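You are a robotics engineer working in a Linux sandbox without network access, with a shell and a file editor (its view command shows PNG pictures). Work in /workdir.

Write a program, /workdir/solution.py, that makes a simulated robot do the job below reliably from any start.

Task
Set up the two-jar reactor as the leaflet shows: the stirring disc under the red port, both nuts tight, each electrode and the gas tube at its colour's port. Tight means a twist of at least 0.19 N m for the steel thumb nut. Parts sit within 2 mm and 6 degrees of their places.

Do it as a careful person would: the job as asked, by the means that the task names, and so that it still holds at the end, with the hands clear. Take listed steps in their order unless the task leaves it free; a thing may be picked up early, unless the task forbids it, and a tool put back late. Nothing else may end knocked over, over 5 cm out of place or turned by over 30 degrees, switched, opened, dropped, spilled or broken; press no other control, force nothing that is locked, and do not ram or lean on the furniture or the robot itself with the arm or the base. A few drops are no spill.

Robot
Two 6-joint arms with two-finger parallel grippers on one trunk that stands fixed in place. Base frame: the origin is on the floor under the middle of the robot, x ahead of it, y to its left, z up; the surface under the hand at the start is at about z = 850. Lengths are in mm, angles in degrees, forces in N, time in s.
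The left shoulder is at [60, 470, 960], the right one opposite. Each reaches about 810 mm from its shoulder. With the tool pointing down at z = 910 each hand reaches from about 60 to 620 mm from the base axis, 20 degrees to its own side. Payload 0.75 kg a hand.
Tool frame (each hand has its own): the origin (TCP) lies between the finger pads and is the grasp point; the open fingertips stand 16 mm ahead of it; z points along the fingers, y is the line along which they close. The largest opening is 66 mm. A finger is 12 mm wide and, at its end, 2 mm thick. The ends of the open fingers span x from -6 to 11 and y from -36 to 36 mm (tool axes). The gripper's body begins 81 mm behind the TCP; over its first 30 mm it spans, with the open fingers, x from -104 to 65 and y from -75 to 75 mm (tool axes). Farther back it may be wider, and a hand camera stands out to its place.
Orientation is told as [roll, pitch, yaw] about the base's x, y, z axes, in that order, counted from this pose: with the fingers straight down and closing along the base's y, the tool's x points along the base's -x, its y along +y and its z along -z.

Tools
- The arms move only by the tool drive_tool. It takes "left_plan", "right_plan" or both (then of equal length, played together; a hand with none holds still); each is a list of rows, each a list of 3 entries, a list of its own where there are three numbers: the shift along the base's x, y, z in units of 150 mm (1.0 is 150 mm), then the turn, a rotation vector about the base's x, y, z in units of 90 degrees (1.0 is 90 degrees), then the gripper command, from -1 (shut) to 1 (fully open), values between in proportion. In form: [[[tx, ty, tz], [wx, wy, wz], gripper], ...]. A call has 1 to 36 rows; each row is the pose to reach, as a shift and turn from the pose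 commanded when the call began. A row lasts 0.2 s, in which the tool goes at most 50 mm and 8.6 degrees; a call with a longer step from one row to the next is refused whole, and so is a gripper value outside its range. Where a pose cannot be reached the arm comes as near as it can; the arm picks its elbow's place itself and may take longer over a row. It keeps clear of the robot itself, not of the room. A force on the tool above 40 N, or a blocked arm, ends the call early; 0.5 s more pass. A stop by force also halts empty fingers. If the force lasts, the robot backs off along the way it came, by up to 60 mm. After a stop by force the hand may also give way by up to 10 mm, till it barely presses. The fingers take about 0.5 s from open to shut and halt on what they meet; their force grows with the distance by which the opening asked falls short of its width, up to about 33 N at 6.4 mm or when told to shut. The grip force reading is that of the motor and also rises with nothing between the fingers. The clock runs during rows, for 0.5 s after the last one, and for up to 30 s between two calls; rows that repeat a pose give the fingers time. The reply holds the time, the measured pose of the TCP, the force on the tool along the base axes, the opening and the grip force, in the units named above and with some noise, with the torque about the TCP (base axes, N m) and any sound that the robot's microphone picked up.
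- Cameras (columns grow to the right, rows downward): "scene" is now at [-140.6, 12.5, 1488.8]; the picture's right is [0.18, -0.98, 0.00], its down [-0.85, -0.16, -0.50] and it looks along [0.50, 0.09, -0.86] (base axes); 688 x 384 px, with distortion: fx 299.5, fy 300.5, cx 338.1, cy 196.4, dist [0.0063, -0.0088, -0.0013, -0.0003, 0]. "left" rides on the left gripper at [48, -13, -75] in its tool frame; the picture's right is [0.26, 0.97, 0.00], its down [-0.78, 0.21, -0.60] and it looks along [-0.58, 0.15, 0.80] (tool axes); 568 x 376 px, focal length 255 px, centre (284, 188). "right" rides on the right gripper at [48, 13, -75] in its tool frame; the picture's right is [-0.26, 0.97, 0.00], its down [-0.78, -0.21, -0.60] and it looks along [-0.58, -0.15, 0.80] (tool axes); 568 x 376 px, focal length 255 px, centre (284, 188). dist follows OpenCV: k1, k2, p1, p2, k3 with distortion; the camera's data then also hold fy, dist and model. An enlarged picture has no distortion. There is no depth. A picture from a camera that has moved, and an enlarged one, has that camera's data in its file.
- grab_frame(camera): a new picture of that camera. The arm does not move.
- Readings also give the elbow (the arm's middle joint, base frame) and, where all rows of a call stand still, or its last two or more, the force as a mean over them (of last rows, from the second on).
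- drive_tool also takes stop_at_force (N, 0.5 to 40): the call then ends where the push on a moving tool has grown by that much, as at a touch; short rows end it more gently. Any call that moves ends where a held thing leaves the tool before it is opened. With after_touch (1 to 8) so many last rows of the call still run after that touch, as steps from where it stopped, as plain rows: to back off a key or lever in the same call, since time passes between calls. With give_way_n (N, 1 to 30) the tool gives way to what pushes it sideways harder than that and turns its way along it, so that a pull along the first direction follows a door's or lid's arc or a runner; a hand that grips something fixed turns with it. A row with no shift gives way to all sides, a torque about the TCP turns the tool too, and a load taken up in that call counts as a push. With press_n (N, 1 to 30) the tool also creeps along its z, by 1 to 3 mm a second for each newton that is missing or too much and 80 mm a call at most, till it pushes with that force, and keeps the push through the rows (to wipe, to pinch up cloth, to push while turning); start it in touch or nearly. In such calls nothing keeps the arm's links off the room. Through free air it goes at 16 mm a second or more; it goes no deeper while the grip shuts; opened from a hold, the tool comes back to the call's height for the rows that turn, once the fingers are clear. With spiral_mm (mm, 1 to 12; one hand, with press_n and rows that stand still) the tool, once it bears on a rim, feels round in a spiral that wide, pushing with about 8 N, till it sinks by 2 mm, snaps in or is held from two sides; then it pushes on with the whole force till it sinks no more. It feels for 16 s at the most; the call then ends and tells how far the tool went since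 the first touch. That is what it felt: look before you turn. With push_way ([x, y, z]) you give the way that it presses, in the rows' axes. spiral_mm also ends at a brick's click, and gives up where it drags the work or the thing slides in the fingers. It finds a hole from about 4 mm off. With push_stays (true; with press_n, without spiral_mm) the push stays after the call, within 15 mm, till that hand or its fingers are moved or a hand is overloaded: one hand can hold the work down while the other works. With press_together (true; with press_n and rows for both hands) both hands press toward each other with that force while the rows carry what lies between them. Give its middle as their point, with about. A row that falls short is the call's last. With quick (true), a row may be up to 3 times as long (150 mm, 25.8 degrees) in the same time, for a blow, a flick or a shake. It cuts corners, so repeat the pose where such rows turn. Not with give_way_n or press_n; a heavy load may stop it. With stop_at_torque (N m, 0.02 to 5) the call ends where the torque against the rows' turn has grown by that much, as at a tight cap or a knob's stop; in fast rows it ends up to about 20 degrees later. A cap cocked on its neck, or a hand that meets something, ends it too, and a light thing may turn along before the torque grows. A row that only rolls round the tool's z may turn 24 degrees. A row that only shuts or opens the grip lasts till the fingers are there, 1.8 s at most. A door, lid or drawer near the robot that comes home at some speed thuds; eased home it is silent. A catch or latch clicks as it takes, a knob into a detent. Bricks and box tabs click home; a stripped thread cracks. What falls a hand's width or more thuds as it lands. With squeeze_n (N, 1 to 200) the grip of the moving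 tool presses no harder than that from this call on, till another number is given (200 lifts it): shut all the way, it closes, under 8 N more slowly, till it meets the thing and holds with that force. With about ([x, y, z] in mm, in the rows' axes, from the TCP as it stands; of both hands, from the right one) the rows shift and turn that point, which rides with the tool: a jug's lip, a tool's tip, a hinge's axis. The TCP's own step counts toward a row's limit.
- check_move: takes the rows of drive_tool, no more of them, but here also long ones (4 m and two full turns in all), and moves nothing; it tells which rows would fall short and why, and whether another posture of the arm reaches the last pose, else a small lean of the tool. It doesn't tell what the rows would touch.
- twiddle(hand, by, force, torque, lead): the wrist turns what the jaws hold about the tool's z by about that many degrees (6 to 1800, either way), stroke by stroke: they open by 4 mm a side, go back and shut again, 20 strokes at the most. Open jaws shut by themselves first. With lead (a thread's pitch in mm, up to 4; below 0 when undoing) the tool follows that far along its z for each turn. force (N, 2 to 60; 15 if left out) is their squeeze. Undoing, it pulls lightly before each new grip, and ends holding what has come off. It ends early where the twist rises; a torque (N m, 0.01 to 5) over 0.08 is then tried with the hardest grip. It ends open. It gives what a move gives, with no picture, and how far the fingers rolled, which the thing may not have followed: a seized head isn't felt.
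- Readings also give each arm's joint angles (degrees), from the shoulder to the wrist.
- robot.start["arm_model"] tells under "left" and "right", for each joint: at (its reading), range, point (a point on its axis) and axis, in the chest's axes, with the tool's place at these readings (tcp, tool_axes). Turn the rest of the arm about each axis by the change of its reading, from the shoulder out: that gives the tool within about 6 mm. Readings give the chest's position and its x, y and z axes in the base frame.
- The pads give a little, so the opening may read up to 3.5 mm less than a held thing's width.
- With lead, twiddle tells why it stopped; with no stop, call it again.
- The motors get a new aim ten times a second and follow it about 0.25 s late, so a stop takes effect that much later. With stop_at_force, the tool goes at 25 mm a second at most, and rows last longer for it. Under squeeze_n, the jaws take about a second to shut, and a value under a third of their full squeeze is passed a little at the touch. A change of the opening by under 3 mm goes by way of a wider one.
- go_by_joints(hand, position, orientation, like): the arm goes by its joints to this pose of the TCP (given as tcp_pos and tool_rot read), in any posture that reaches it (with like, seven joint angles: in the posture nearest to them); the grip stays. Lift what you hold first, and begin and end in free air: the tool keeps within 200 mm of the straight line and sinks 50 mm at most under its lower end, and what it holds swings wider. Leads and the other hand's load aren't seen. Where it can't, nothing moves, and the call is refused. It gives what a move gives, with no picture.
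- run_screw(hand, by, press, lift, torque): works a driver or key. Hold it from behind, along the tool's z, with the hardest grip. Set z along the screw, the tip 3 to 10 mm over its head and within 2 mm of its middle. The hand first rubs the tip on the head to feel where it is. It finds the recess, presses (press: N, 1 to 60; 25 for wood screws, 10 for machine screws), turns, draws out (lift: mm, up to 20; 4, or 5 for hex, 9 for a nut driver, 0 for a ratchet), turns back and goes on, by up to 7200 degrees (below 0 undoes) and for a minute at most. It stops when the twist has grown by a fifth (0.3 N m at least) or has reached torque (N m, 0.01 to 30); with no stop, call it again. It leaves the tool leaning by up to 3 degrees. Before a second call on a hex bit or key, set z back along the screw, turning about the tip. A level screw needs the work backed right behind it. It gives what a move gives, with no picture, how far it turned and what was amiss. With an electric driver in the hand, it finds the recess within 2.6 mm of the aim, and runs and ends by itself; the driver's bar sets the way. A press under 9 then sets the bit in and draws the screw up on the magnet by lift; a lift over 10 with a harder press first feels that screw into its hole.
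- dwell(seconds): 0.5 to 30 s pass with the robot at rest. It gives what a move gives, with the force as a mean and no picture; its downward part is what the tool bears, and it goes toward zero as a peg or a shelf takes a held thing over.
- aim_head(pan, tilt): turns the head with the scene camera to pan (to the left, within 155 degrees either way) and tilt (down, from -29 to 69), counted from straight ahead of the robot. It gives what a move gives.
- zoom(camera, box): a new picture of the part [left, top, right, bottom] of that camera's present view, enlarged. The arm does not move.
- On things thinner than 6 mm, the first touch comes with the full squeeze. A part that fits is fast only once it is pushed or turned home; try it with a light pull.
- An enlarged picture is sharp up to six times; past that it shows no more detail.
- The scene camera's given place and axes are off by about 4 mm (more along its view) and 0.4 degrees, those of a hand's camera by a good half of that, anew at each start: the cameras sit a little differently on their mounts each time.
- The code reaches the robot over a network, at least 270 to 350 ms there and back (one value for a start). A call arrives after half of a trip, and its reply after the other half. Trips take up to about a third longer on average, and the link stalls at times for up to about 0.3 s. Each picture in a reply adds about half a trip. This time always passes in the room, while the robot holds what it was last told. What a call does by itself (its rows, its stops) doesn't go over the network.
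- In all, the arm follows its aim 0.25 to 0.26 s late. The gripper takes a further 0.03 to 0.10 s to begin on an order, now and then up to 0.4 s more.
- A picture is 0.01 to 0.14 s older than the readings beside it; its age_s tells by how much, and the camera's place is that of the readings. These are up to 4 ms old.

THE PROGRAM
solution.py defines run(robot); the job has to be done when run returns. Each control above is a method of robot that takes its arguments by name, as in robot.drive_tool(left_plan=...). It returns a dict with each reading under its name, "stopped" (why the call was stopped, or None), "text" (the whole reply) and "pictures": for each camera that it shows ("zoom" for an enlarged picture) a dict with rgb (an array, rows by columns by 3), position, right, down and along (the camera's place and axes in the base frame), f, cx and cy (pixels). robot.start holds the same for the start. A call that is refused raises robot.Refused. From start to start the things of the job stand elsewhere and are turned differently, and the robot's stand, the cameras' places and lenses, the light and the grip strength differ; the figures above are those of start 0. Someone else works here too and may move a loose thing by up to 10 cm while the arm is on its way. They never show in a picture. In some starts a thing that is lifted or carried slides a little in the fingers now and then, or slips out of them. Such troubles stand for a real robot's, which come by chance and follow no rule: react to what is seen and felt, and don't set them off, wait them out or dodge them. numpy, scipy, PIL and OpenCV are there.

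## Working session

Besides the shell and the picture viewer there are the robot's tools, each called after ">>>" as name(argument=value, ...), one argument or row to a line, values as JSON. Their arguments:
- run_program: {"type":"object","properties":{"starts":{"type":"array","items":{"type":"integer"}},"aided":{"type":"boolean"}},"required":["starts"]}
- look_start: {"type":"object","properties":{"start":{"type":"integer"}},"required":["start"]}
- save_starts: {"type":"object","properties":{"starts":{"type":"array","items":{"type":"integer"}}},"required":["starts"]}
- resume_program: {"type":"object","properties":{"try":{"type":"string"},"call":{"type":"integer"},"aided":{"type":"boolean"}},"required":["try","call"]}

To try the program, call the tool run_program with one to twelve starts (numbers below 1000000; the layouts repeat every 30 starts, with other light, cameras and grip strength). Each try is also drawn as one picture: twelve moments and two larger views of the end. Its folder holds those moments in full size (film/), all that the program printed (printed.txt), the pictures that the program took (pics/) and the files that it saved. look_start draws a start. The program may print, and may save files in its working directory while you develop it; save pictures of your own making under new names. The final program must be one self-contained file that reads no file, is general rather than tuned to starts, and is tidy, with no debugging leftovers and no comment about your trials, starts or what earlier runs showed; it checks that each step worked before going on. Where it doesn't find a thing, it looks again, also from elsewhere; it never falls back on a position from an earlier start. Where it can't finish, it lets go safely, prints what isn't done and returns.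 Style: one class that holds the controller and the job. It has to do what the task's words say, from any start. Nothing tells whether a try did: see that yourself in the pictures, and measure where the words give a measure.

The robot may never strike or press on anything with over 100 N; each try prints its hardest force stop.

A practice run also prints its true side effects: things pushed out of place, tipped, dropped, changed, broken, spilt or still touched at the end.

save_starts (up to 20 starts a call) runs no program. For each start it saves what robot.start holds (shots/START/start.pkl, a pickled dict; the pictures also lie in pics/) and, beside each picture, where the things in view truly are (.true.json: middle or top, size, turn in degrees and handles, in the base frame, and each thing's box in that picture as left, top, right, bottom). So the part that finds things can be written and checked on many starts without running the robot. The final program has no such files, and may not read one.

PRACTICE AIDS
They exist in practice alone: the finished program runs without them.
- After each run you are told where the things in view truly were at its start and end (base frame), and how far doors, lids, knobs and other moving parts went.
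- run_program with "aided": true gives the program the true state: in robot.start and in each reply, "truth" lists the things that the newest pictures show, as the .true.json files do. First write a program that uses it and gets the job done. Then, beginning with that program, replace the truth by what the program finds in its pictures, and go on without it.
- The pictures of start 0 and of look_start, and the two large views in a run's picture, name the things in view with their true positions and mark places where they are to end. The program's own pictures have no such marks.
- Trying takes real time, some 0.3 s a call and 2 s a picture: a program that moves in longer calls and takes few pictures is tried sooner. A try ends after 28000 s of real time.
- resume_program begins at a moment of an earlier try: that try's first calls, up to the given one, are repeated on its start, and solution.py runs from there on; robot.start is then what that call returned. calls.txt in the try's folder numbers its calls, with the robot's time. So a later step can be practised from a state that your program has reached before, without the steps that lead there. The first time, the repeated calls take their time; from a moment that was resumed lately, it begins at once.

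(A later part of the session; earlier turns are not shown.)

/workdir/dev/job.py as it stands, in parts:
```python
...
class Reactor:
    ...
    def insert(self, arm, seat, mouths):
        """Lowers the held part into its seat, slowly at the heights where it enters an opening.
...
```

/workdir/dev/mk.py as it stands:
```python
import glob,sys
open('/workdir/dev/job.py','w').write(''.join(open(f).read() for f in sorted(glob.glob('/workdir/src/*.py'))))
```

```bash
cd /workdir; cat src/d_robot.py
```

```text
# ---------------------------------------------------------------- the robot at work

class Trouble(Exception):
    """A step didn't go as it should."""


class Reactor:
    """Drives the two arms through the steps of the leaflet."""

    def __init__(self, robot):
        self.robot = robot
        self.reply = robot.start
        self.arms = [self.new_arm(name) for name in SIDES]
        self.board = body('board', BOARD)
        self.stand = body('stand', STAND)
        self.shades = [body('rack', RACK_SHADE), body('leaflet', LEAFLET, LEAFLET_POSE)]
        self.ground = np.full(CELLS, TABLE, np.float32)
        self.mapped = None, None
        self.unknown = [body('unknown', [block((-100, -400, 0), (130, 480, 135))], clear=True)]
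        self.loose = []
        self.placed = []
        self.todo = list(STEPS)
        self.spots = self.wish = None
        self.unrest = 0
        self.dice = np.random.default_rng(0)
        self.note(robot.start)
        for arm in self.arms:
            picture = robot.start['pictures'][arm.name]
            arm.aim = arm.read
            arm.told_mount = inv(shift(*arm.shoulder) @ arm.read) @ told_pose(picture)

    def new_arm(self, name):
        start = self.robot.start
        shoulder = np.add(start['chest position'], start['arm_model'][name]['point'][1])
        return Record(name=name, side=SIDES[name], shoulder=shoulder, base=None, read=None,
                      errors=np.zeros(39), cov=np.diag(ERROR_SIZES ** 2), seen_at=np.zeros(6),
                      mount=camera_mount(SIDES[name]), tip=np.eye(4), opening=WIDEST,
                      width=WIDEST, force=np.zeros(3), lag=np.zeros(6), held=None, parked=False,
                      calibrated=False)

    # ------------------------------------------------------------ readings and the arms' model

    def note(self, reply):
        self.reply = reply
        for arm in self.arms:
            turn = Rotation.from_euler('xyz', reply[arm.name + '_tool_rot'], degrees=True)
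            place = reply[arm.name + '_tcp_pos'] - arm.shoulder
            arm.read = framed(turn.as_matrix() @ DOWN[:3, :3], place)
            arm.width = reply[arm.name + '_grip_width']
            arm.force = np.array(reply[arm.name + '_wrist_force'])
            arm.twist = -arm.read[:3, Z] @ reply[arm.name + '_wrist_torque']
        return reply

    def tool(self, arm, joints=None):
        """Where the tool truly is in the work frame, now or at these joint readings."""
        joints = inverse(arm.read) if joints is None else joints
        return arm.base @ forward(joints, arm.errors)[0] @ arm.tip

    def rough_joints(self, arm, tools):
        return inverse(inv(arm.base @ shift(*arm.errors[SHIFTS][:3])) @ tools) - arm.errors[OFFSETS]

    def joints_for(self, arm, tool):
        """The joint readings at which the tool truly has this pose."""
        joints = self.rough_joints(arm, tool)
        goal = inv(arm.base) @ tool @ inv(arm.tip)
        scale = np.array([1, 1, 1, 200, 200, 200])
        for _ in range(6):
            pose, slopes = forward(joints, arm.errors)
            J = slopes[:, OFFSETS] * scale[:, None]
            joints = joints + np.linalg.solve(J.T @ J + 30 * np.eye(6),
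                                              J.T @ (gap(goal, pose) * scale))
        return joints

    def reading_for(self, arm, tool):
        return forward(self.joints_for(arm, tool))[0]

    # ------------------------------------------------------------ moving

    def drive(self, arm, steps, **options):
        """One call with a row for each step, a shift and a turn from the pose last commanded."""
        rows = [[list(step[:3] / 150), list(step[3:] / (90 * DEG)), 2 * arm.opening / WIDEST - 1]
                for step in steps]
        self.note(self.robot.drive_tool(**{arm.name + '_plan': rows}, **options))
        arm.aim = arm.read if self.reply['stopped'] else nudged(arm.aim, steps[-1])
        return self.reply['stopped']

    def send(self, arm, path, rest=0, eager=10, **options):
        """Drives through poses as the arm reads them; tells why it was stopped, if it was.

        A joint trails its command by FRICTION_LAG, so one that turns round gets that much extra,
        the sooner the more eager the move is.
        """
        path = list(path) + [path[-1]] * rest
        while path:
            joints = start = inverse(arm.read)
            steps, lag = [], arm.lag
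            for pose in path[:36]:
                if steps and norm(gap(pose, arm.read)[3:]) > 120 * DEG:
                    break
                lag = np.clip(lag + eager * (inverse(pose) - joints), -FRICTION_LAG, FRICTION_LAG)
                joints = inverse(pose)
                steps.append(gap(forward(joints + lag - arm.lag)[0], arm.read))
            del path[:len(steps)]
            stopped = self.drive(arm, steps, **options)
            end = inverse(arm.read)
            short = np.where(abs(end - start) > .5 * DEG, 0, joints - end)
            arm.lag = np.clip(lag + short, -FRICTION_LAG, FRICTION_LAG)
            if stopped:
                return stopped
            if path:
                path = stepped(straight(arm.read, path[0]), 30) + path[1:]
        return None

    def glide(self, arm, goal, pace=25, **options):
        """Moves the tool straight to goal, by pace mm a row at the most."""
        path = stepped(straight(arm.read, self.reading_for(arm, goal)), pace)
        return self.send(arm, path, **options)

    def settle(self, arm, goal, across=1., along=1.5, tries=5, pace=12):
        """Glides to goal again and again, till friction has left the tool near enough to it."""
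        for _ in range(tries):
            miss = gap(goal, self.tool(arm))
            if norm(miss[:2]) < across and abs(miss[Z]) < along and norm(miss[3:]) < 1.5 * DEG:
                return True
            if self.glide(arm, goal, pace, eager=10 if norm(miss[:3]) > 3 else .7):
                break
        return False

    def grip(self, arm, opening, **options):
        arm.opening = float(np.clip(opening, 0, WIDEST))
        self.drive(arm, [np.zeros(6)] * 2, **options)

    def terrain(self, without=None, things=None):
        """The height map of the things as they stand, or of those given."""
        things = things or [self.stand, *self.unknown, *self.loose, *self.placed]
        things = [b for b in things if b is not without]
        key = [b.pose.round(1).tolist() for b in things]
        if key != self.mapped[0]:
            self.mapped = key, widened(piled(self.ground, things))
        return self.mapped[1]

    def strain(self, arm, tools):
        """How ill the arm takes these tool poses: 0 at ease, infinite out of reach."""
        joints = self.rough_joints(arm, tools)
        low, high = JOINT_RANGE
        spare = np.minimum(joints - low, high - joints) / DEG
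        spare[..., 2] -= np.maximum(-arm.errors[2], 0) / DEG
        cost = (np.maximum(1 - spare / [20, 15, 25, 90, 30, 40], 0) ** 2) @ [9, 9, 12, 9, 12, 9]
        return np.where(spare.min(-1) < 0, np.inf, cost)

    def posture_cost(self, arm, tools, opening, terrain):
        """Strain and lack of room at each of these tool poses."""
        cost = self.strain(arm, tools)
        possible = np.isfinite(cost)
        points, wish = hand_points(opening)
        room = clearance(terrain, carry(tools[possible], points), .6 * (wish - 4))
        share = np.minimum(room / wish, 1).min(-1, initial=1)
        cost[possible] += np.where(share < .3, np.inf, 80 * (1 - share) ** 2)
        return cost

    def climb(self, arm, tool, height):
        """The way from a pose up to a height, drawn in where the arm's reach demands it."""
        wrist = point(tool, z=-LINKS[5, Z]) - arm.base[:3, 3]
        reach = max(norm(wrist), EASY_REACH)

        def way(t):
            rise = t * max(height - tool[Z, 3], 0)
            excess = norm(wrist[:2]) - max(reach ** 2 - (wrist[Z] + rise) ** 2, 0) ** .5
            return shift(*-max(excess, 0) * unit(wrist[:2]), rise) @ tool
        return way

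    def climbing_room(self, arm, tool, height, points, terrain):
        """The least room of the points where that way leaves the vertical."""
        tools = np.array(list(map(self.climb(arm, tool, height), np.linspace(0, 1, 16))))
        tools = tools[norm(tools[:, :2, 3] - tool[:2, 3], axis=1) > 1]
        return clearance(terrain, carry(tools, points)).min(initial=MARGINS[-1])

    def travel(self, arm, goal, pace=35):
        """Takes the tool to goal over everything that stands in the way."""
        if arm.parked:
            for other in self.arms:
                if other is not arm:
                    self.park(other)
        arm.parked = False
        terrain = self.terrain()
        points = hand_points(max(arm.opening, arm.width))[0]
        if arm.held:
            points = np.r_[points, carry(arm.held.pose, skin(arm.held.solids, 8))]

        def room(tools):
            spots = carry(np.array(tools), points)
            return sum(clearance(terrain, spots, below).min() for below in (0, 8, 20))

        start = self.tool(arm)
        wanted = min(room([start]), room([goal]))
        best = None
        for height in np.arange(min(start[Z, 3], goal[Z, 3]), 360, 20):
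            up, down = self.climb(arm, start, height), self.climb(arm, goal, height)
            first, last = self.joints_for(arm, up(1)), self.joints_for(arm, down(1))
            swing = np.linspace(first, last, 3 + int(abs(last - first).max() / .06))
            tools = [self.tool(arm, q) for q in swing]
            length = norm(np.diff([t[:3, 3] for t in tools], axis=0), axis=1).sum()
            lack = (3 * MARGINS[-1] if length > 60 else wanted) - room(tools)
            if best is None or lack < best[0]:
                best = lack, up, first, last, down
            if lack <= 0:
                break
        _, up, first, last, down = best
        path = (stepped(lambda t: self.reading_for(arm, up(t)), pace, 0)
                + stepped(lambda t: forward(first + t * (last - first))[0], pace)
                + stepped(lambda t: self.reading_for(arm, down(1 - t)), pace * .7, 0))
        stopped = self.send(arm, path)
        if stopped:
            raise Trouble('the %s arm was stopped on its way' % arm.name)

    def park(self, arm):
        """Takes the hand up and out to its own side."""
        if not arm.parked:
            self.travel(arm, arm.base @ shift(270, 30 * arm.side, 210) @ DOWN)
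            arm.parked = True

    # ------------------------------------------------------------ looking

    def picture(self, arm, points=None, margin=0):
        """A view of the hand's camera; with points, enlarged to them and a margin round them."""
        if points is None:
            picture = self.robot.grab_frame(camera=arm.name)['pictures'][arm.name]
            arm.read = shift(*-arm.shoulder) @ told_pose(picture) @ inv(arm.told_mount)
        else:
            whole = view_of(self.robot.start['pictures'][arm.name], self.tool(arm) @ arm.mount)
            size = np.array(whole.rgb.shape[1::-1])
            pixels = project(whole, carry(shift(*point(compass(4), margin).T), points))
            pixels = np.clip(pixels.reshape(-1, 2), 0, size)
            half = size * np.clip(((np.ptp(pixels, axis=0) + 14) / size).max(), 1 / 6, 1) / 2
            middle = np.clip((pixels.min(0) + pixels.max(0)) / 2, half, size - half)
            box = np.clip(np.r_[middle - half, middle + half], 0, np.r_[size, size])
            picture = self.robot.zoom(camera=arm.name, box=box.tolist())['pictures']['zoom']
        return self.aimed(arm, view_of(picture, None))

    def aimed(self, arm, view):
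        """The view with its pose and its covers set from where the hand now is."""
        tool = self.tool(arm)
        view.pose = tool @ arm.mount
        view.covers = [body('fingers', finger_covers(arm.width), tool)]
        return view

    def landmarks(self):
        return [self.board, self.stand] + [b for b in self.placed if b.name == 'lid']

    def things(self, *without):
        every = [self.board, self.stand, *self.shades, *self.loose, *self.placed]
        return [b for b in every if not any(b is w for w in without)]

    def look(self, arm):
        """Takes a picture and calibrates the arm by the board and the stand in it."""
        view = self.picture(arm)
        joints = inverse(arm.read)
        keep = np.ones(39)
        keep[REMAINDER] = np.exp(-norm(joints - arm.seen_at) / .5)
        arm.errors = arm.errors * keep
        arm.cov = arm.cov * np.outer(keep, keep) + np.diag((1 - keep ** 2) * ERROR_SIZES ** 2)
        arm.seen_at = joints

        view = self.aimed(arm, view)
        pose, slopes = forward(joints, arm.errors)
        pose = arm.base @ pose
        expected = slopes @ arm.cov @ slopes.T
        marks = self.landmarks()
        others = self.things(*marks) + (moved([arm.held], self.tool(arm)) if arm.held else [])
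        found = search([view], marks, pose[:3, 3], expected, others)
        view.found = found
        if found.count > 40 and found.score > (.5 if arm.calibrated else .62):
            arm.calibrated = True
            seen = inv(arm.base) @ inv(motion(found.step, pose[:3, 3])) @ pose
            before = arm.errors
            for _ in range(3):
                pose, slopes = forward(joints, arm.errors)
                gain = arm.cov @ slopes.T @ inv(slopes @ arm.cov @ slopes.T)
                arm.errors = before + gain @ (gap(seen, pose) + slopes @ (arm.errors - before))
            gained = np.eye(39) - gain @ slopes
            arm.cov = gained @ arm.cov @ gained.T + gain @ found.cov @ gain.T
        return self.aimed(arm, view)

    def find_fingers(self, arm, views):
        """Learns from views with the fingers open where the fingertips lie from the camera."""
        nominal = camera_mount(arm.side)
        views = [Record(**{**vars(view), 'pose': nominal, 'covers': []}) for view in views]
        fingers = [body('fingers', finger_edges(arm.width))]
        found = search(views, fingers, nominal[:3, 3], spread(2.2, .15))
        arm.tip = motion(found.step, nominal[:3, 3])
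        arm.mount = inv(arm.tip) @ nominal
        self.trace('fingers', found)
        return found.score > .6

    def vantage(self, arm, target, distance, like=DOWN):
        """A free tool pose, turned much like like, that points at target from that far."""
        yaws, tilts = np.meshgrid(np.arange(-180, 180, 15) * DEG, np.arange(-40, 61, 10) * DEG)
        turns = np.r_[[framed(like[:3, :3], (0, 0, 0))],
                      spin(Z, yaws.ravel()) @ spin(Y, -tilts.ravel()) @ DOWN]
        unlike = Rotation.from_matrix(turns[:, :3, :3] @ like[:3, :3].T).magnitude() / DEG
        terrain, things = self.terrain(), self.things()
        options = []
        for farther in (0, 30, 70):
            tools = shift(*target) @ turns @ shift(z=-distance - farther)
            cost = self.posture_cost(arm, shift(z=-8) @ tools, WIDEST, terrain)
            cost += unlike / 4 + (lean(turns @ DOWN) / 15) ** 2 + farther / 8
            options += [(c, tool) for c, tool in zip(cost, tools) if np.isfinite(c)]
        options.sort(key=lambda option: option[0])
        for _, tool in options[:150]:
            eye = (tool @ arm.mount)[:3, 3]
            if not hidden(things, eye, np.array([target + 22 * unit(eye - target)]))[0]:
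                return tool
        if not options:
            raise Trouble('the %s hand has no place to look from' % arm.name)
        return options[0][1]

    def find_stand(self):
        """Sets the work frame from the scene camera, with the hands out of its way."""
        for arm in self.arms:
            arm.base = shift(*arm.shoulder - [350, 0, MAT_HEIGHT])
            self.glide(arm, self.climb(arm, self.tool(arm), 300)(1), 30)
            self.park(arm)
        height, width = self.robot.start['pictures']['scene']['rgb'].shape[:2]
        pan, tilt = self.robot.start['head pan, tilt']
        for turn in (15, -15, 30, -30, None):
            picture = self.robot.zoom(camera='scene', box=[0, 0, width, height])['pictures']['zoom']
            view = view_of(picture, told_pose(picture))
            origin, score = board_place(view, [self.board, self.stand], self.shades)
            self.trace('board', origin, score)
            if score > .25:
                break
            if turn is None:
                raise Trouble('the set-up board is not in view')
            self.robot.aim_head(pan=pan + turn, tilt=tilt)
        for arm in self.arms:
            arm.base = shift(*arm.shoulder - origin)
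        bases = [body('base', [tube(105, -110, -50), tube(70, -50, 60)], arm.base)
                 for arm in self.arms]
        self.ground = piled(self.ground, [self.board, self.shades[1], *bases])
        self.spots = np.r_[free_ground(self.terrain(things=[self.stand]), 16, 6),
                           grid((30, 110), (-370, -150), 16, RACK_TOP)] + 12 * UP
        self.wish = np.exp(-np.maximum(past_mat(self.spots)[0], 0) / 70)

    def calibrate(self, arm):
        """Shows the stand to the hand's camera from several sides."""
        views = []
        for x, y in ((0, 50), (-55, 130), (40, 250), (60, 60), (-40, 0), (0, 120), (0, -40)):
            self.travel(arm, self.vantage(arm, np.array([x, y * arm.side, 0.]), 200))
            views.append(self.scan(arm))
            if len(views) > 2 and arm.calibrated and self.find_fingers(arm, views):
                return
        raise Trouble('the %s hand does not see the stand' % arm.name)

    # ------------------------------------------------------------ finding the parts

    def missing(self, name):
        """Whether fewer of these parts are known than are still needed."""
        return sum(s.name == name for s in self.todo) > sum(b.name == name for b in self.loose)

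    def recognise(self, arm, thing, doubt):
        """Takes an enlarged picture of a thing and, if it is there, corrects its pose."""
        view = self.picture(arm, extent(thing), 2 * doubt)
        found = matched(view, thing, self.things(thing), doubt)
        found.good = convincing(view, thing.name, found)
        if found.good:
            thing.pose = found.pose
        self.trace('see_' + thing.name, view, [part(thing.name, found.pose)], found, found.good, found.pose, getattr(thing, 'share', ''))
        return found

    def guesses(self, view, name, lying):
        """Where the view may show such a part, apart from the things that are known."""
        spots = np.empty((0, 3)) if lying else np.reshape(SLOTS.get(name, []), (-1, 3))
        if lying or name not in (*PORTS, 'bridge'):
            terrain = self.terrain(things=[self.stand, *self.loose, *self.placed])
            room = 0 if name == 'lid' else .3 * GRIPS[name].width
            spots = np.r_[spots, free_ground(terrain, 2 if room < 10 else 3, room)]
        for b in self.loose:
            if b.name not in LONG_PARTS:
                least = (GRIPS[b.name].width + GRIPS[name].width * (name != 'lid')) / 2 - 4
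                spots = spots[norm(spots[:, :2] - middle(b)[:2], axis=1) > least]
        return hints(view, name, spots, resting_poses(name, lying), self.things())

    def scan(self, arm, fallen=False):
        """Takes a picture, and a closer one of each place where it may show a missing part."""
        view = self.look(arm)
        if arm.calibrated:
            for name, look in LOOKS.items():
                for lying in (False, True) if fallen and look.lying else (False,):
                    for guess in self.guesses(view, name, lying)[:4] if self.missing(name) else ():
                        if self.missing(name) and self.recognise(arm, guess, 3).good:
                            self.loose.append(guess)
            self.wish[in_sight(view, self.spots, self.things())] *= .25
        return view

    def outlooks(self):
        """Poses of the hands over the table, the spots that each one shows, and its ease."""
        turns = spin(Z, np.arange(-90, 91, 45)[:, None] * DEG) @ spin(Y, np.array([15, -5, -30]) * DEG)
        places = shift(*grid((-140, 221), (-480, 541), 60, 195).T)
        tools = (places[:, None, None] @ turns @ DOWN).reshape(-1, 4, 4)
        terrain, things = self.terrain(), self.things()
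        options = []
        for arm in self.arms:
            view = view_of(self.robot.start['pictures'][arm.name], None)
            costs = self.posture_cost(arm, shift(z=-10) @ tools, WIDEST, terrain)
            for tool, cost in zip(tools[costs < 8], costs[costs < 8]):
                view.pose = tool @ arm.mount
                view.covers = [body('fingers', finger_covers(WIDEST), tool)]
                options.append((arm, tool, in_sight(view, self.spots, things), 1 - cost / 30))
        return map(np.array, zip(*options))

    def look_for(self, names, fallen=True):
        """Looks from one place after another, where most is yet unseen, till the parts are found."""
        if not any(map(self.missing, names)):
            return
        arms, tools, shown, ease = self.outlooks()
        rarity = (shown.sum(0) + 5.) ** -.5
        for count in range(24):
            busy = np.array([.6 if arm.parked else 1 for arm in arms])
            k = (shown @ (self.wish * rarity) * ease * busy).argmax()
            ease[k] = 0
            arms[k].opening = WIDEST
            self.travel(arms[k], tools[k])
            self.scan(arms[k], fallen or count > 7)
            if not any(map(self.missing, names)):
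                return

    def forget(self, thing):
        """Notes that a thing isn't where it was, so that it is looked for round there first."""
        self.loose = [b for b in self.loose if b is not thing]
        apart = norm(self.spots[:, :2] - middle(thing)[:2], axis=1)
        self.wish = np.exp(-apart / 60) + .02 * np.exp(-np.maximum(past_mat(self.spots)[0], 0) / 70)
```

```bash
cd /workdir; sed -n 1,290p src/e_handling.py
```

```text
    # ------------------------------------------------------------ planning

    def plan(self, thing, step, terrain=None):
        """The easiest way to take a thing and to lower it into the seat of a step."""
        g = GRIPS[thing.name]
        turns = compass(2 if thing.name in LONG_PARTS else 24)
        opening = min(g.width + 10, WIDEST)
        terrain = terrain or self.terrain(without=thing)
        seat = self.stand.pose @ step.seat
        low = shift(z=step.depth + 5 if thing.name == 'disc' else 0)
        lift, hover = shift(z=rise(thing)), shift(z=step.depth + HOVER)
        best = Record(cost=np.inf)
        for tilt in sorted(np.arange(-g.lean, g.lean + 1, 5), key=abs):
            hold = grasp(thing.name, tilt * DEG)
            picks, places = thing.pose @ turns @ hold, seat @ turns @ hold
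            points = np.r_[hand_points(opening)[0], carry(inv(hold), skin(thing.solids, 8))]
            for arm in self.arms:
                if (tilt / 15) ** 2 > best.cost:
                    return best
                taking = (self.posture_cost(arm, picks, opening, terrain)
                          + self.strain(arm, lift @ picks) / 2)
                if taking.min() > best.cost - 1e-6:
                    continue
                giving = (self.posture_cost(arm, low @ places, opening - 4, terrain)
                          + self.strain(arm, hover @ places))
                costs = (taking[:, None] + giving + self.unrest * self.dice.random(len(turns))
                         + (tilt / 15) ** 2 + 4 * max(tilt - step.tilt, 0))
                if thing.name == 'lid':
                    costs[0, 1] = costs[1, 0] = np.inf
                i, j = np.unravel_index(costs.argmin(), costs.shape)
                if costs[i, j] < best.cost:
                    room = min(self.climbing_room(arm, tool, 330, points, terrain)
                               for tool in (lift @ picks[i], hover @ places[j]))
                    cost = costs[i, j] + (np.interp(room, [0, 9], [40, 0]) if room > 0 else np.inf)
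                    if cost < best.cost:
                        best = Record(arm=arm, thing=thing, cost=cost, hold=hold, turn=turns[i],
                                      tilt=tilt, seat=step.seat @ turns[j], depth=step.depth,
                                      opening=opening)
        return best

    def scene_at(self, step):
        """The things as they will stand when a step comes."""
        before = self.todo[:[s is step for s in self.todo].index(True)]
        gone = {s.name for s in before} - {step.name}
        return ([self.stand, *self.placed] + [b for b in self.loose if b.name not in gone]
                + [part(s.name, self.stand.pose @ s.seat) for s in before])

    def detour(self, thing, step):
        """The easiest way to a place from which the thing is easily taken for its step."""
        now, later = self.terrain(thing), self.terrain(thing, self.scene_at(step))
        if thing.name == 'lid':
            spots = [place('lid', inv(self.stand.pose) @ shift(LID_CLEAR_X, thing.pose[Y, 3]), 0)]
        elif thing.name in ELECTRODES:
            spots = [place(thing.name, LID_SEAT @ shift(*PORTS['blue'], LID_TOP - 72), 72)]
        elif thing.name in SLOTS and thing.name != 'bushing':
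            spots = []
        else:
            poses = [shift(*spot) for spot in SPARE_SPOTS]
            spots = [place(thing.name, inv(self.stand.pose) @ pose, 0) for pose in poses
                     if clearance(now, carry(shift(z=1) @ pose, skin(thing.solids, 8))).min() > 8]
        best = Record(cost=np.inf)
        for spot in spots:
            onward = self.plan(part(thing.name, self.stand.pose @ spot.seat), step, later)
            if onward.cost < min(best.cost, 2 * AWKWARD):
                way = self.plan(thing, spot, now)
                way.cost += onward.cost
                best = way if way.cost < best.cost else best
        return best

    # ------------------------------------------------------------ picking

    def examine(self, arm, thing, like):
        """Looks at a thing from close by and corrects its pose."""
        arm.opening = WIDEST
        long = thing.name in LONG_PARTS
        for distance, doubt in ((70, 3), (120, 6)):
            self.travel(arm, self.vantage(arm, top_of(thing), distance + 40 * long, like))
            self.look(arm)
            if self.recognise(arm, thing, doubt + 3 * long).good:
                return
        self.forget(thing)
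        raise Trouble('the %s is not where it was' % thing.name)

    def take(self, way):
        """Grips a thing and lifts it free."""
        arm, thing, g = way.arm, way.thing, GRIPS[way.thing.name]
        self.trace('plan', thing.name, arm.name, way.tilt, way.cost, thing.pose, way.seat)
        on_thing = way.turn @ way.hold
        self.examine(arm, thing, thing.pose @ on_thing)
        over = overhang(thing, thing.pose @ on_thing) + 5
        arm.opening = way.opening
        self.travel(arm, shift(z=over + 8) @ thing.pose @ on_thing)
        seen = self.recognise(arm, thing, 1.5)
        if seen.count > 25 and seen.score < .6 * LOOKS[thing.name].match:
            raise Trouble('the %s has gone from under the hand' % thing.name)
        goal = thing.pose @ on_thing
        self.settle(arm, shift(z=over) @ goal, 1.5, 4)
        self.glide(arm, shift(z=3) @ goal, 8)
        self.settle(arm, goal, 1.2, 1., 6)
        self.grip(arm, 0)
        self.trace('grip', gap(self.tool(arm), goal), arm.width)
        if not fits(thing.name, arm.width):
            self.grip(arm, way.opening)
            self.glide(arm, shift(z=over + 10) @ goal)
            raise Trouble('the fingers missed the ' + thing.name)
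        held = inv(self.tool(arm)) @ thing.pose @ way.turn
        held[Y, 3] -= point(held, z=g.floor + g.depth)[Y]
        arm.held = part(thing.name, held)
        arm.source = thing.pose @ way.turn, rise(thing) - 10 if stands_in_hole(thing) else 0
        self.loose = [b for b in self.loose if b is not thing]
        self.glide(arm, shift(z=rise(thing)) @ self.tool(arm), 8)
        if not fits(thing.name, arm.width):
            raise Trouble('the %s slipped out of the fingers' % thing.name)
        self.checkpoint()

    def pull_out(self):
        """Draws the lid away from the rack, with the shut fingertips hooked in its ports in turn."""
        for lid in [b for b in self.loose if b.name == 'lid' and b.pose[Z, 3] < 10] * 5:
            ports = carry(lid.pose, np.array([[*at, LID_TOP] for at in PORTS.values()]))
            ports = [min(end, key=lambda port: port[X]) for end in (ports[:2], ports[2:])]
            other, port = sorted(ports, key=lambda port: port[X])
            pull = shift(max(LID_CLEAR_X - 16 - port[X], -45))
            if pull[X, 3] > -8:
                return
            yaws, tilts = np.meshgrid(np.arange(-30, 31, 10) * DEG, np.arange(25, 46, 5) * DEG)
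            tools = (shift(*port) @ spin(Z, yaws.ravel()) @ spin(Y, -tilts.ravel()) @ DOWN
                     @ shift(1 - FINGER_EDGE, 0, -FINGER_TIP))
            terrain = self.terrain(without=lid)
            costs = [self.posture_cost(arm, tools, 0, terrain) + (abs(yaws) + tilts).ravel() * 5
                     + self.posture_cost(arm, pull @ tools, 0, terrain) for arm in self.arms]
            k, i = np.unravel_index(np.argmin(costs), np.shape(costs))
            arm, tool = self.arms[k], tools[i]
            self.trace('pull', arm.name, tool, costs[k][i], pull)
            if costs[k][i] == np.inf:
                return
            before = lid.pose
            self.examine(arm, lid, tool)
            tool = shift(*point(lid.pose @ inv(before), *port) - port) @ tool
            arm.opening = 0
            self.travel(arm, shift(z=12) @ tool)
            self.settle(arm, shift(z=2) @ tool, 1, 2, 3)
            self.send(arm, [arm.read] * 5, press_n=4, push_way=self.downward(arm))
            tool = self.tool(arm)
            path = stepped(straight(arm.read, self.reading_for(arm, pull @ tool)), 4)
            self.send(arm, path, 1, press_n=4, push_way=self.downward(arm))
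            drawn = gap(self.tool(arm), tool)[:3]
            self.glide(arm, shift(z=20) @ self.tool(arm), 8)
            swing = np.cross(port - other, drawn)[Z] / norm(port - other) ** 2
            lid.pose = motion([0, 0, 0, 0, 0, swing], other) @ lid.pose
            self.examine(arm, lid, tool)

    # ------------------------------------------------------------ placing

    def measure_held(self, arm):
        """Corrects the pose of the held part in the hand, where it may have slid."""
        tool = self.tool(arm)
        thing, = moved([arm.held], tool)
        view = self.picture(arm, extent(thing), 5)
        pivot = point(tool, PAD_MIDDLE, 0, 10)
        tries = []
        for doubt in (1.5, 5):
            cov = turned_spread(spread((doubt, .4, doubt), (1, 2 * doubt, .7)), tool)
            tries.append(search([view], [thing], pivot, cov, self.things()))
        found = tries[int(tries[1].score > 1.15 * tries[0].score)]
        thing.pose = motion(found.step, pivot) @ thing.pose
        self.trace('held', view, [thing], *tries)
        if found.score < .25:
            raise Trouble('the %s is not seen in the hand' % thing.name)
        arm.held.pose = inv(tool) @ thing.pose

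    def peek(self, arm, over, marks):
        """A tool pose near over, and turned like it, from which the marks show past the part."""
        offsets = np.r_[grid((-90, 91), (-90, 91), 15), grid((-90, 91), (-90, 91), 15, 25)]
        view = view_of(self.robot.start['pictures'][arm.name], over @ arm.mount)
        spots = (marks - offsets[:, None]).reshape(-1, 3)
        covers = [body('fingers', finger_covers(arm.width), over), *moved([arm.held], over)]
        shown = in_frame(view, project(view, spots), 15) & ~hidden(covers, view.pose[:3, 3], spots)
        tools = shift(*offsets.T) @ over
        room = clearance(self.terrain(), carry(tools, extent(arm.held)), 8).min(1)
        costs = (self.posture_cost(arm, tools, arm.width, self.terrain()) + 100 * (room < 9)
                 + norm(offsets, axis=1) / 6 - 40 * shown.reshape(len(offsets), -1).mean(1))
        return tools[costs.argmin()] if np.isfinite(costs.min()) else over

    def find_seat(self, arm, seat, marks):
        """The seat as this hand sees it, and a close view of it; follows the stand if it slid."""
        hosts = [self.stand] + [b for b in self.placed if b.name in ('lid', 'bushing')]
        others = self.things(*hosts) + (moved([arm.held], self.tool(arm)) if arm.held else [])
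        centre = marks.mean(0)
        wide, close = self.look(arm), self.picture(arm, marks, 22)
        found = search([wide, close], hosts, centre, spread((2.5, 2.5, .4), (.15, .15, 1)), others)
        self.trace('host', close, moved(hosts, motion(found.step, centre)), found)
        if found.count < 30 or found.score < .4:
            return seat, close
        slide = motion(found.step * [1, 1, 0, 0, 0, 1], centre)
        if norm(found.step[:2]) + 100 * abs(found.step[5]) > 1.5:
            for thing in [self.stand, *self.placed]:
                thing.pose = slide @ thing.pose
        return shift(z=found.step[Z]) @ slide @ seat, close

    def line_up(self, arm, seat, depth):
        """Brings the held part over its seat; gives the seat as this hand sees it."""
        marks = carry(shift(z=depth) @ seat, mouth_marks(arm.held.name))
        hover = shift(z=depth + HOVER)
        self.travel(arm, self.peek(arm, hover @ seat @ inv(arm.held.pose), marks), 30)
        self.measure_held(arm)
        seat = self.find_seat(arm, seat, marks)[0]
        self.travel(arm, hover @ seat @ inv(arm.held.pose), 20)
        return seat

    def downward(self, arm):
        """The true way down, in the axes of the readings."""
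        lower = self.reading_for(arm, shift(z=-5) @ self.tool(arm))
        return unit(lower[:3, 3] - arm.read[:3, 3]).tolist()

    def miss(self, arm, seat):
        """How far the held part is from its seat."""
        return gap(self.tool(arm) @ arm.held.pose, seat)

    def sink(self, arm, seat, drop):
        """Lowers the held part by drop and steers it toward the axis of its seat."""
        step = self.miss(arm, seat) * [-.8, -.8, 0, 0, 0, -.8] - [0, 0, drop, 0, 0, 0]
        tool = self.tool(arm)
        return self.glide(arm, motion(step, (tool @ arm.held.pose)[:3, 3]) @ tool, 4, eager=0)

    def insert(self, arm, seat, mouths):
        """Lowers the held part into its seat, slowly at the heights where it enters an opening.

        Where it bears on a rim, it is lifted, measured anew and set down a little to one side.
        """
        self.settle(arm, shift(z=mouths[0] + 9) @ seat @ inv(arm.held.pose), 1.2, 3, 3)
        heading = np.arctan2(*self.tool(arm)[1::-1, X])
        for peck in PECKS:
            aim = shift(*point(spin(Z, heading), *peck)) @ seat
            height, slack = self.miss(arm, seat)[Z], 0.
            for _ in range(40):
                mouth = max([m for m in mouths if m - 2.5 < height], default=-9)
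                drop = np.clip(min(height - mouth - 6, height + 1), 2.2, 12)
                if self.sink(arm, aim, drop):
                    raise Trouble('the %s was stopped on its way in' % arm.held.name)
                before, height = height, self.miss(arm, seat)[Z]
                slack = slack + drop - (before - height) if before - height < .5 * drop else 0
                self.trace('down', self.miss(arm, aim), slack, arm.force)
                at_rim = min(abs(height - np.array(mouths))) < 2.5
                if height < -1.5 or slack > (4 if height < 1.5 else 6 if height < 3 or at_rim else 13):
                    break
            self.drive(arm, [np.array([0, 0, max(slack - 1, 0), 0, 0, 0])])
            if height < 3:
                return
            self.settle(arm, shift(z=height + 8) @ aim @ inv(arm.held.pose), 3, 2.5, 3)
            self.trace('stall', height)
            self.measure_held(arm)
        raise Trouble('the %s does not go in' % arm.held.name)

    def drop_in(self, arm, seat, depth):
        """Lowers the disc into the jar as far as the fingers fit."""
        fingers = carry(inv(arm.held.pose), hand_points(GRIPS['disc'].width + 1.5)[0])
        dip = fingers[norm(fingers[:, :2], axis=1) > JAR_BORE - 1, Z].min() - 1
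        goal = shift(z=depth - dip) @ seat @ inv(arm.held.pose)
        self.settle(arm, shift(z=dip) @ goal, 1, 3, 3)
        self.glide(arm, shift(z=4) @ goal, 6)
        self.settle(arm, goal, .6, 1.5, 6)
        self.trace('over', self.miss(arm, seat), arm.force, dip)
        self.release(arm, 1.5, dip + 12)

    def release(self, arm, play=8, clear=12):
        """Opens the fingers and lifts them off the part."""
        thing, = moved([arm.held], self.tool(arm))
        self.grip(arm, GRIPS[thing.name].width + play)
        arm.held = None
        self.glide(arm, shift(z=overhang(thing, self.tool(arm)) + clear) @ self.tool(arm), 8)

    def set_down(self, arm, seat, depth):
        """Puts the held part into a seat of that depth, or on the ground; gives it as it is left."""
        name = arm.held.name
        seat = self.line_up(arm, seat, depth)
        if name == 'disc' and depth:
            self.drop_in(arm, seat, depth)
        elif depth:
            self.insert(arm, seat, [depth, SECOND_MOUTH.get(name, depth)])
            self.release(arm)
        else:
            self.glide(arm, shift(z=3) @ seat @ inv(arm.held.pose), 5)
            self.settle(arm, shift(z=-.8) @ seat @ inv(arm.held.pose), 2, 1.2, 3)
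            self.release(arm)
        self.loose.append(part(name, seat))
        return self.loose[-1]

    def shift_to(self, way):
        self.take(way)
```

```bash
cd /workdir; sed -n 290,540p src/e_handling.py; cat dev/wrap.py
```

```text
        self.take(way)
        return self.set_down(way.arm, self.stand.pose @ way.seat, way.depth)

    def sighting(self, arm, thing, like):
        """Looks at a part that should sit in the reactor; gives the fit if it shows about there."""
        arm.opening = WIDEST
        cov = (spread((6, 6, .6), 1) if thing.name == 'disc' else
               spread((.5, .5, 2.5), (2, 2, .5)))
        for distance in np.array([70, 120]) + 40 * (thing.name in LONG_PARTS):
            self.travel(arm, self.vantage(arm, top_of(thing), distance, like))
            seat, view = self.find_seat(arm, thing.pose, extent(thing))
            found = search([view], [part(thing.name, seat)], point(seat), cov, self.things(thing))
            found.pose = motion(found.step, point(seat)) @ seat
            self.trace('sits_' + thing.name, view, [part(thing.name, found.pose)], found)
            if convincing(view, thing.name, found):
                return found
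        return None

    # ------------------------------------------------------------ the nuts

    def nut_grip(self, arm, seat):
        """The most upright tool pose on a nut that the arm reaches."""
        outward = np.arctan2(*(seat[:2, 3] - arm.base[:2, 3])[::-1])
        for tilt in np.arange(0, 30) * DEG:
            tool = (shift(*point(seat, z=9.5)) @ spin(Z, outward) @ spin(Y, -tilt) @ DOWN
                    @ shift(z=3.5 - FINGER_TIP))
            if self.joints_for(arm, shift(z=12) @ tool)[2] > JOINT_RANGE[0, 2] + DEG:
                break
        return tool

    def reset_aim(self, arm):
        """Commands the present pose outright, so that the commanded pose is known exactly."""
        pose = arm.read
        turn = Rotation.from_matrix(pose[:3, :3] @ DOWN[:3, :3].T).as_euler('xyz', degrees=True)
        with suppress(self.robot.Refused):
            self.note(self.robot.go_by_joints(
                hand=arm.name, position=list(pose[:3, 3] + arm.shoulder), orientation=list(turn),
                like=self.reply[arm.name + '_joint angles']))
            arm.aim = pose

    def roll(self, arm, angle, pace, **options):
        """Turns the last joint alone to an angle, by pace a row; tells how far, and any stop."""
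        start, aim = inverse(arm.read)[5], arm.aim
        turns = np.linspace(0, angle - start, 2 + int(abs(angle - start) / pace))
        stopped = self.drive(arm, [np.r_[0, 0, 0, turn * aim[:3, Z]] for turn in turns], **options)
        turned = inverse(arm.read)[5] - start
        if stopped:
            back = stepped(straight(arm.aim, aim @ spin(Z, turned)), 30)
            self.drive(arm, [gap(pose, arm.aim) for pose in back])
        return turned, stopped or ''

    def close_on_nut(self, arm, tool, angle, opening):
        """Rolls the open hand to an angle a little above a tool pose, sinks to it and grips."""
        rest = self.joints_for(arm, tool)[5]
        self.glide(arm, shift(z=7) @ tool @ spin(Z, inverse(arm.read)[5] - rest), 8)
        self.roll(arm, angle, 23 * DEG)
        goal = tool @ spin(Z, angle - rest)
        self.trace('back', gap(self.tool(arm), goal), arm.twist)
        self.settle(arm, goal, 1., 1.5, 4)
        self.grip(arm, opening)
        self.trace('gripped', gap(self.tool(arm), goal), arm.width, arm.force)
        if arm.width < GRIPS['nut'].width - 3:
            raise Trouble('the fingers missed the nut on its stud')

    def tighten(self, arm):
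        """Turns the gripped nut by small steps till it is tight; gives the twist that it bore."""
        step = np.r_[0, 0, 0, 2.5 * DEG * arm.aim[:3, Z]]
        borne = last = 0
        for count in range(24):
            stopped = self.drive(arm, [step] * 3)
            borne, last = max(borne, min(last, arm.twist)), arm.twist
            self.trace('tight', inverse(arm.read)[5] / DEG, arm.twist, stopped)
            if stopped or borne > 1.3 * TIGHT or (count > 9 and borne < .1):
                break
        self.drive(arm, [-step])
        return borne

    def screw_on(self, nut):
        """Runs a nut that sits on its stud down to the lid, stroke by stroke, and tightens it."""
        arm = min(self.arms, key=lambda arm: norm(arm.base[:2, 3] - nut.pose[:2, 3]))
        seen = self.sighting(arm, nut, self.nut_grip(arm, nut.pose))
        if not seen:
            raise Trouble('the nut is not seen on its stud')
        seat = shift(*seen.pose[:2, 3], POST_TOP + LID_TOP)
        height = np.clip(seen.pose[Z, 3] - seat[Z, 3], 0, NUT_DROP)
        tool = self.nut_grip(arm, seat)
        swing = min(1.6 * np.arcsin(6 / max(lean(tool @ DOWN), 6)), 140 * DEG)
        wide, soft = GRIPS['nut'].width + 18, GRIPS['nut'].width - 4.5
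        arm.opening = wide
        self.travel(arm, shift(z=height + 20) @ tool)
        self.reset_aim(arm)
        self.trace('screw', arm.name, lean(tool @ DOWN), height)
        self.checkpoint()
        borne = 0
        for _ in range(int((height + 3) / PITCH * np.pi / swing) + 2):
            self.close_on_nut(arm, shift(z=height) @ tool, -swing, soft)
            turned, stopped = self.roll(arm, swing, 18 * DEG, stop_at_torque=.15)
            height = max(height - PITCH * turned / (2 * np.pi), 0)
            nut.pose = shift(*nut.pose[:2, 3], seat[Z, 3] + height)
            self.trace('turned', turned / DEG, height, gap(self.tool(arm), tool)[:3], arm.twist, arm.force, stopped[-90:-50])
            self.grip(arm, wide)
            if 'torque' in stopped:
                self.close_on_nut(arm, shift(z=height) @ tool, -30 * DEG, 0)
                borne = self.tighten(arm)
                self.grip(arm, wide)
                if borne > TIGHT:
                    break
        self.glide(arm, shift(z=25) @ self.tool(arm), 8)
        if borne < TIGHT:
            raise Trouble('the nut does not get tight')
        nut.pose = shift(*nut.pose[:2, 3], seat[Z, 3])
        seen = self.sighting(arm, nut, tool)
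        if not seen or seen.step[Z] > 2:
            raise Trouble('the nut is not seen down on the lid')

    # ------------------------------------------------------------ the job

    def make_room(self):
        """Moves the small parts that the growing reactor would shut in."""
        for thing in [b for b in self.loose if b.name in ('nut', 'bushing')]:
            steps = [s for s in self.todo if s.name == thing.name]
            cost = min(self.plan(thing, step, self.terrain(thing, self.scene_at(step))).cost
                       for step in steps)
            if cost > AWKWARD:
                way = self.detour(thing, steps[-1])
                if way.cost + 10 < cost:
                    self.shift_to(way)

    def accept(self, arm, thing, seat):
        """Checks by a picture that a part sits in its seat, and counts it to the reactor."""
        seen = self.sighting(arm, thing, self.tool(arm))
        if not seen:
            self.forget(thing)
            raise Trouble('the %s is not seen in its place' % thing.name)
        thing.pose = seen.pose
        off = abs(seen.step)
        if thing.name != 'disc' and (off[:3].max() > 2.5 or norm(off[3:5]) > 5 * DEG):
            raise Trouble('the %s does not sit right' % thing.name)
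        self.loose = [b for b in self.loose if b is not thing]
        self.placed.append(part(thing.name, self.stand.pose @ seat))

    def put_in(self, step):
        """Fetches a part, by way of a better place if it lies awkwardly, and seats it."""
        seat = self.stand.pose @ step.seat
        if self.missing(step.name) and self.unrest:
            arm = min(self.arms, key=lambda arm: norm(arm.base[:2, 3] - seat[:2, 3]))
            with suppress(Trouble):
                self.loose.append(part(step.name, seat))
                wish = self.wish
                return self.accept(arm, self.loose[-1], step.seat)
            self.wish = wish
        self.look_for([step.name])
        self.pull_out()
        things = [b for b in self.loose if b.name == step.name]
        things = [b for b in things if norm(b.pose[:3, 3] - seat[:3, 3]) < 20] or things
        if not things:
            raise Trouble('no %s is found' % step.name)
        way = min((self.plan(thing, step) for thing in things), key=lambda way: way.cost)
        if way.cost > AWKWARD:
            other = min((self.detour(thing, step) for thing in things), key=lambda way: way.cost)
            if other.cost + 10 < way.cost:
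                way = self.plan(self.shift_to(other), step)
        if way.cost == np.inf:
            raise Trouble('there is no way to take the ' + step.name)
        self.accept(way.arm, self.shift_to(way), way.seat)

    def let_go(self):
        """Empties the hands: what they hold goes back to where it was taken from."""
        for arm in self.arms:
            if arm.held:
                self.grip(arm, 0)
                if fits(arm.held.name, arm.width):
                    with suppress(Trouble, self.robot.Refused):
                        self.set_down(arm, *arm.source)
            if arm.held:
                if fits(arm.held.name, arm.width):
                    with suppress(Trouble, self.robot.Refused):
                        self.lay_down(arm)
                self.forget(*moved([arm.held], self.tool(arm)))
                self.release(arm)

    def lay_down(self, arm):
        """Lowers the held part to the freest of the spare spots, however it lies in the hand."""
        thing, = moved([arm.held], self.tool(arm))
        foot = np.r_[middle(thing)[:2], extent(thing)[:, Z].min()]
        tools = shift(*(np.c_[SPARE_SPOTS, np.ones(len(SPARE_SPOTS))] - foot).T) @ self.tool(arm)
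        room = clearance(self.terrain(), carry(tools, extent(arm.held))).min(1)
        costs = self.posture_cost(arm, tools, arm.width, self.terrain()) - 5 * room
        self.travel(arm, tools[costs.argmin()], 20)

    def persist(self, action, *arguments):
        """Does something, and after a mishap again, each time a little differently."""
        for attempt in range(ATTEMPTS):
            self.unrest = 5 * attempt
            try:
                return action(*arguments)
            except (Trouble, self.robot.Refused) as trouble:
                print('Mishap: %s.' % trouble)
                self.trace('trouble', trouble)
                self.let_go()
        raise Trouble('%d attempts have failed' % ATTEMPTS)

    def survey(self):
        """Finds the board, calibrates the arms and finds the parts."""
        self.find_stand()
        for arm in self.arms:
            self.persist(self.calibrate, arm)
        self.persist(self.look_for, LOOKS, False)
        self.unknown = []

    def work(self):
        """Does the steps of the leaflet in their order."""
        doing = 'finding the parts'
        try:
            self.survey()
            with suppress(Trouble):
                self.persist(self.pull_out)
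                self.persist(self.make_room)
            while self.todo:
                doing = 'placing the ' + self.todo[0].name
                self.persist(self.put_in, self.todo[0])
                self.step_done()
                if self.todo.pop(0).name == 'nut':
                    doing = 'tightening the nut'
                    self.persist(self.screw_on, self.placed[-1])
            print('The reactor is set up.')
        except (Trouble, self.robot.Refused) as trouble:
            print('Stopped while %s: %s.' % (doing, trouble))
            print('Not done:', ', '.join(step.name for step in self.todo))
        for arm in self.arms:
            with suppress(Trouble, self.robot.Refused):
                self.park(arm)

    def trace(self, *items):
        pass

    def checkpoint(self):
        pass

    def step_done(self):
        pass


def run(robot):
    Reactor(robot).work()
import sys,pickle,time,os
sys.path.insert(0,'/workdir/dev')
from job import *
import job,lay
np.set_printoptions(precision=1,suppress=True,linewidth=250,floatmode='fixed')
NAMES={'cell jar':'jar','stirring disc':'disc','sealing collar':'collar','cell lid':'lid','steel thumb nut':'nut','bushing':'bushing','working electrode':'red','reference electrode':'green','counter electrode':'yellow','gas tube':'blue','salt bridge':'bridge'}
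class Proxy:
    def __init__(s,robot): s.r=robot;s.start=robot.start;s.Refused=robot.Refused;s.n=0;s.truth={};s.f=open('calls.log','w');s.t=0;s.pics=0;s.keep(robot.start)
    def keep(s,r):
        s.now=r.get('truth') or []
        if isinstance(s.now,dict): s.now=s.now.get('things',[])
        for t in s.now: s.truth[(t['name'],tuple(np.round(np.array(t['centre'])/1)))]=t
    def __getattr__(s,k):
        def call(**kw):
            s.n+=1;r=getattr(s.r,k)(**kw);s.keep(r);s.t=r.get('time_s',s.t);s.pics+=bool(r.get('pictures'))
            print(s.n,s.t,k,{a:(len(b) if 'plan' in a else b) for a,b in kw.items()},r['stopped'],'|',' / '.join(l for l in r['text'].split('\n') if not l.startswith(('left_','right_','chest','head','time_s')))[:600],file=s.f,flush=True)
            return r
        return call
def fmt(x):
    if isinstance(x,np.ndarray):
        if x.shape==(6,): x=x*[1,1,1,57.3,57.3,57.3]
        if x.shape==(4,4): x=np.r_[x[:3,3],Rotation.from_matrix(x[:3,:3]).as_euler('xyz',degrees=True)]
        return '['+' '.join('%.1f'%v for v in x.ravel())+']'
    if isinstance(x,Record) and hasattr(x,'score'): return 'sc %.2f n %d %s'%(x.score,x.count,fmt(x.step))
    if isinstance(x,float): return '%.2f'%x
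    return str(x)
def overlay(view,bodies,others=()):
    img=view.rgb.copy()
    for u in project(view,contour(view,bodies,others)[0]): cv2.circle(img,(int(u[0]*16),int(u[1]*16)),12,(255,0,255),-1,cv2.LINE_AA,4)
    return img
class Dev(Reactor):
    def __init__(s,robot,state=None):
        s.log=open('log.txt','w');os.makedirs('ov',exist_ok=True);s.views=[]
        if state is None: super().__init__(Proxy(robot))
        else:
            s.robot=Proxy(robot);d=pickle.load(open(state,'rb'));s.robot.n=d.pop('n');s.robot.start=d.pop('start');s.__dict__.update(d)
    def checkpoint(s):
        d={k:v for k,v in s.__dict__.items() if k not in('robot','log','views')};d['mapped']=(None,None);d['n']=s.robot.n;d['start']=s.robot.start
        pickle.dump(d,open('ck%d.pkl'%s.robot.n,'wb'));s.trace('checkpoint')
    def trace(s,tag,*items):
        items=list(items)
        if items and hasattr(items[0],'rgb'):
            v,b=items[:2];items=items[2:];cv2.imwrite('ov/%03d_%s.jpg'%(s.robot.n,tag),overlay(v,b)[...,::-1],[1,90])
            s.views.append(dict(n=s.robot.n,tag=tag,pose=v.pose,focal=v.focal,centre=v.centre,covers=v.covers,bodies=[(x.name,x.pose) for x in b]));pickle.dump(s.views,open('views.pkl','wb'))
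        print(s.robot.n,'%.0fs'%s.robot.t,tag,*map(fmt,items),file=s.log,flush=True)
    def look(s,arm):
        v=super().look(arm);s.trace('look',v,s.landmarks(),arm.name[0],v.found);return v
    def true_parts(s,origin):
        out=[]
        for t in s.robot.truth.values():
            if t['name'] in NAMES:
                n=NAMES[t['name']];c=np.array(t['centre'])-origin;h=skin(SHAPES[n],8)[:,2].max()
                T=shift(c[0],c[1],t['foot_top_z'][0]-856 if not t['tilt'] else c[2]-h/2)@spin(Z,(t['yaw']+90)*DEG if n in LONG_PARTS else 0)
                if not any(b.name==n and norm(b.pose[:2,3]-T[:2,3])<6 for b in out): out.append(part(n,T))
        return out
    def step_done(s):
        if not hasattr(s,'org'): return
        s.truth_now(s.todo[0].name,'jar stand');s.checkpoint()
    def survey(s):
        super().survey()
        if not s.robot.truth: return
        s.org=np.r_[lay.stand(list(s.robot.truth.values())),856];T=s.true_parts(s.org);out=[];s.truths=list(s.robot.truth.values())
        for b in s.loose:
            t=min([x for x in T if x.name==b.name] or [b],key=lambda x:norm(middle(x)-middle(b)));e=norm(middle(t)[:2]-middle(b)[:2])
            if e>2.5 or t is b or 2<lean(b.pose): out.append('%s(%d,%d):%.0fmm,%.0fdeg'%(b.name,*b.pose[:2,3],e,lean(b.pose)))
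        print('survey %ds %d pics cpu %d'%(s.robot.t,s.robot.pics,time.process_time()),'missing',[n for n in LOOKS if s.missing(n)],*out)
        s.checkpoint()
    def truth_now(s,*names):
        s.trace('truth',[(NAMES.get(t['name'],t['name']),fmt(np.array(t['centre'])-s.org),t['tilt']) for t in s.robot.now if NAMES.get(t['name'],t['name']) in names])
```

```bash
cd /workdir; python3 dev/mk.py; python3 -c "
import sys; sys.path.insert(0,'dev'); import wrap"
```

```text
(no output)
```

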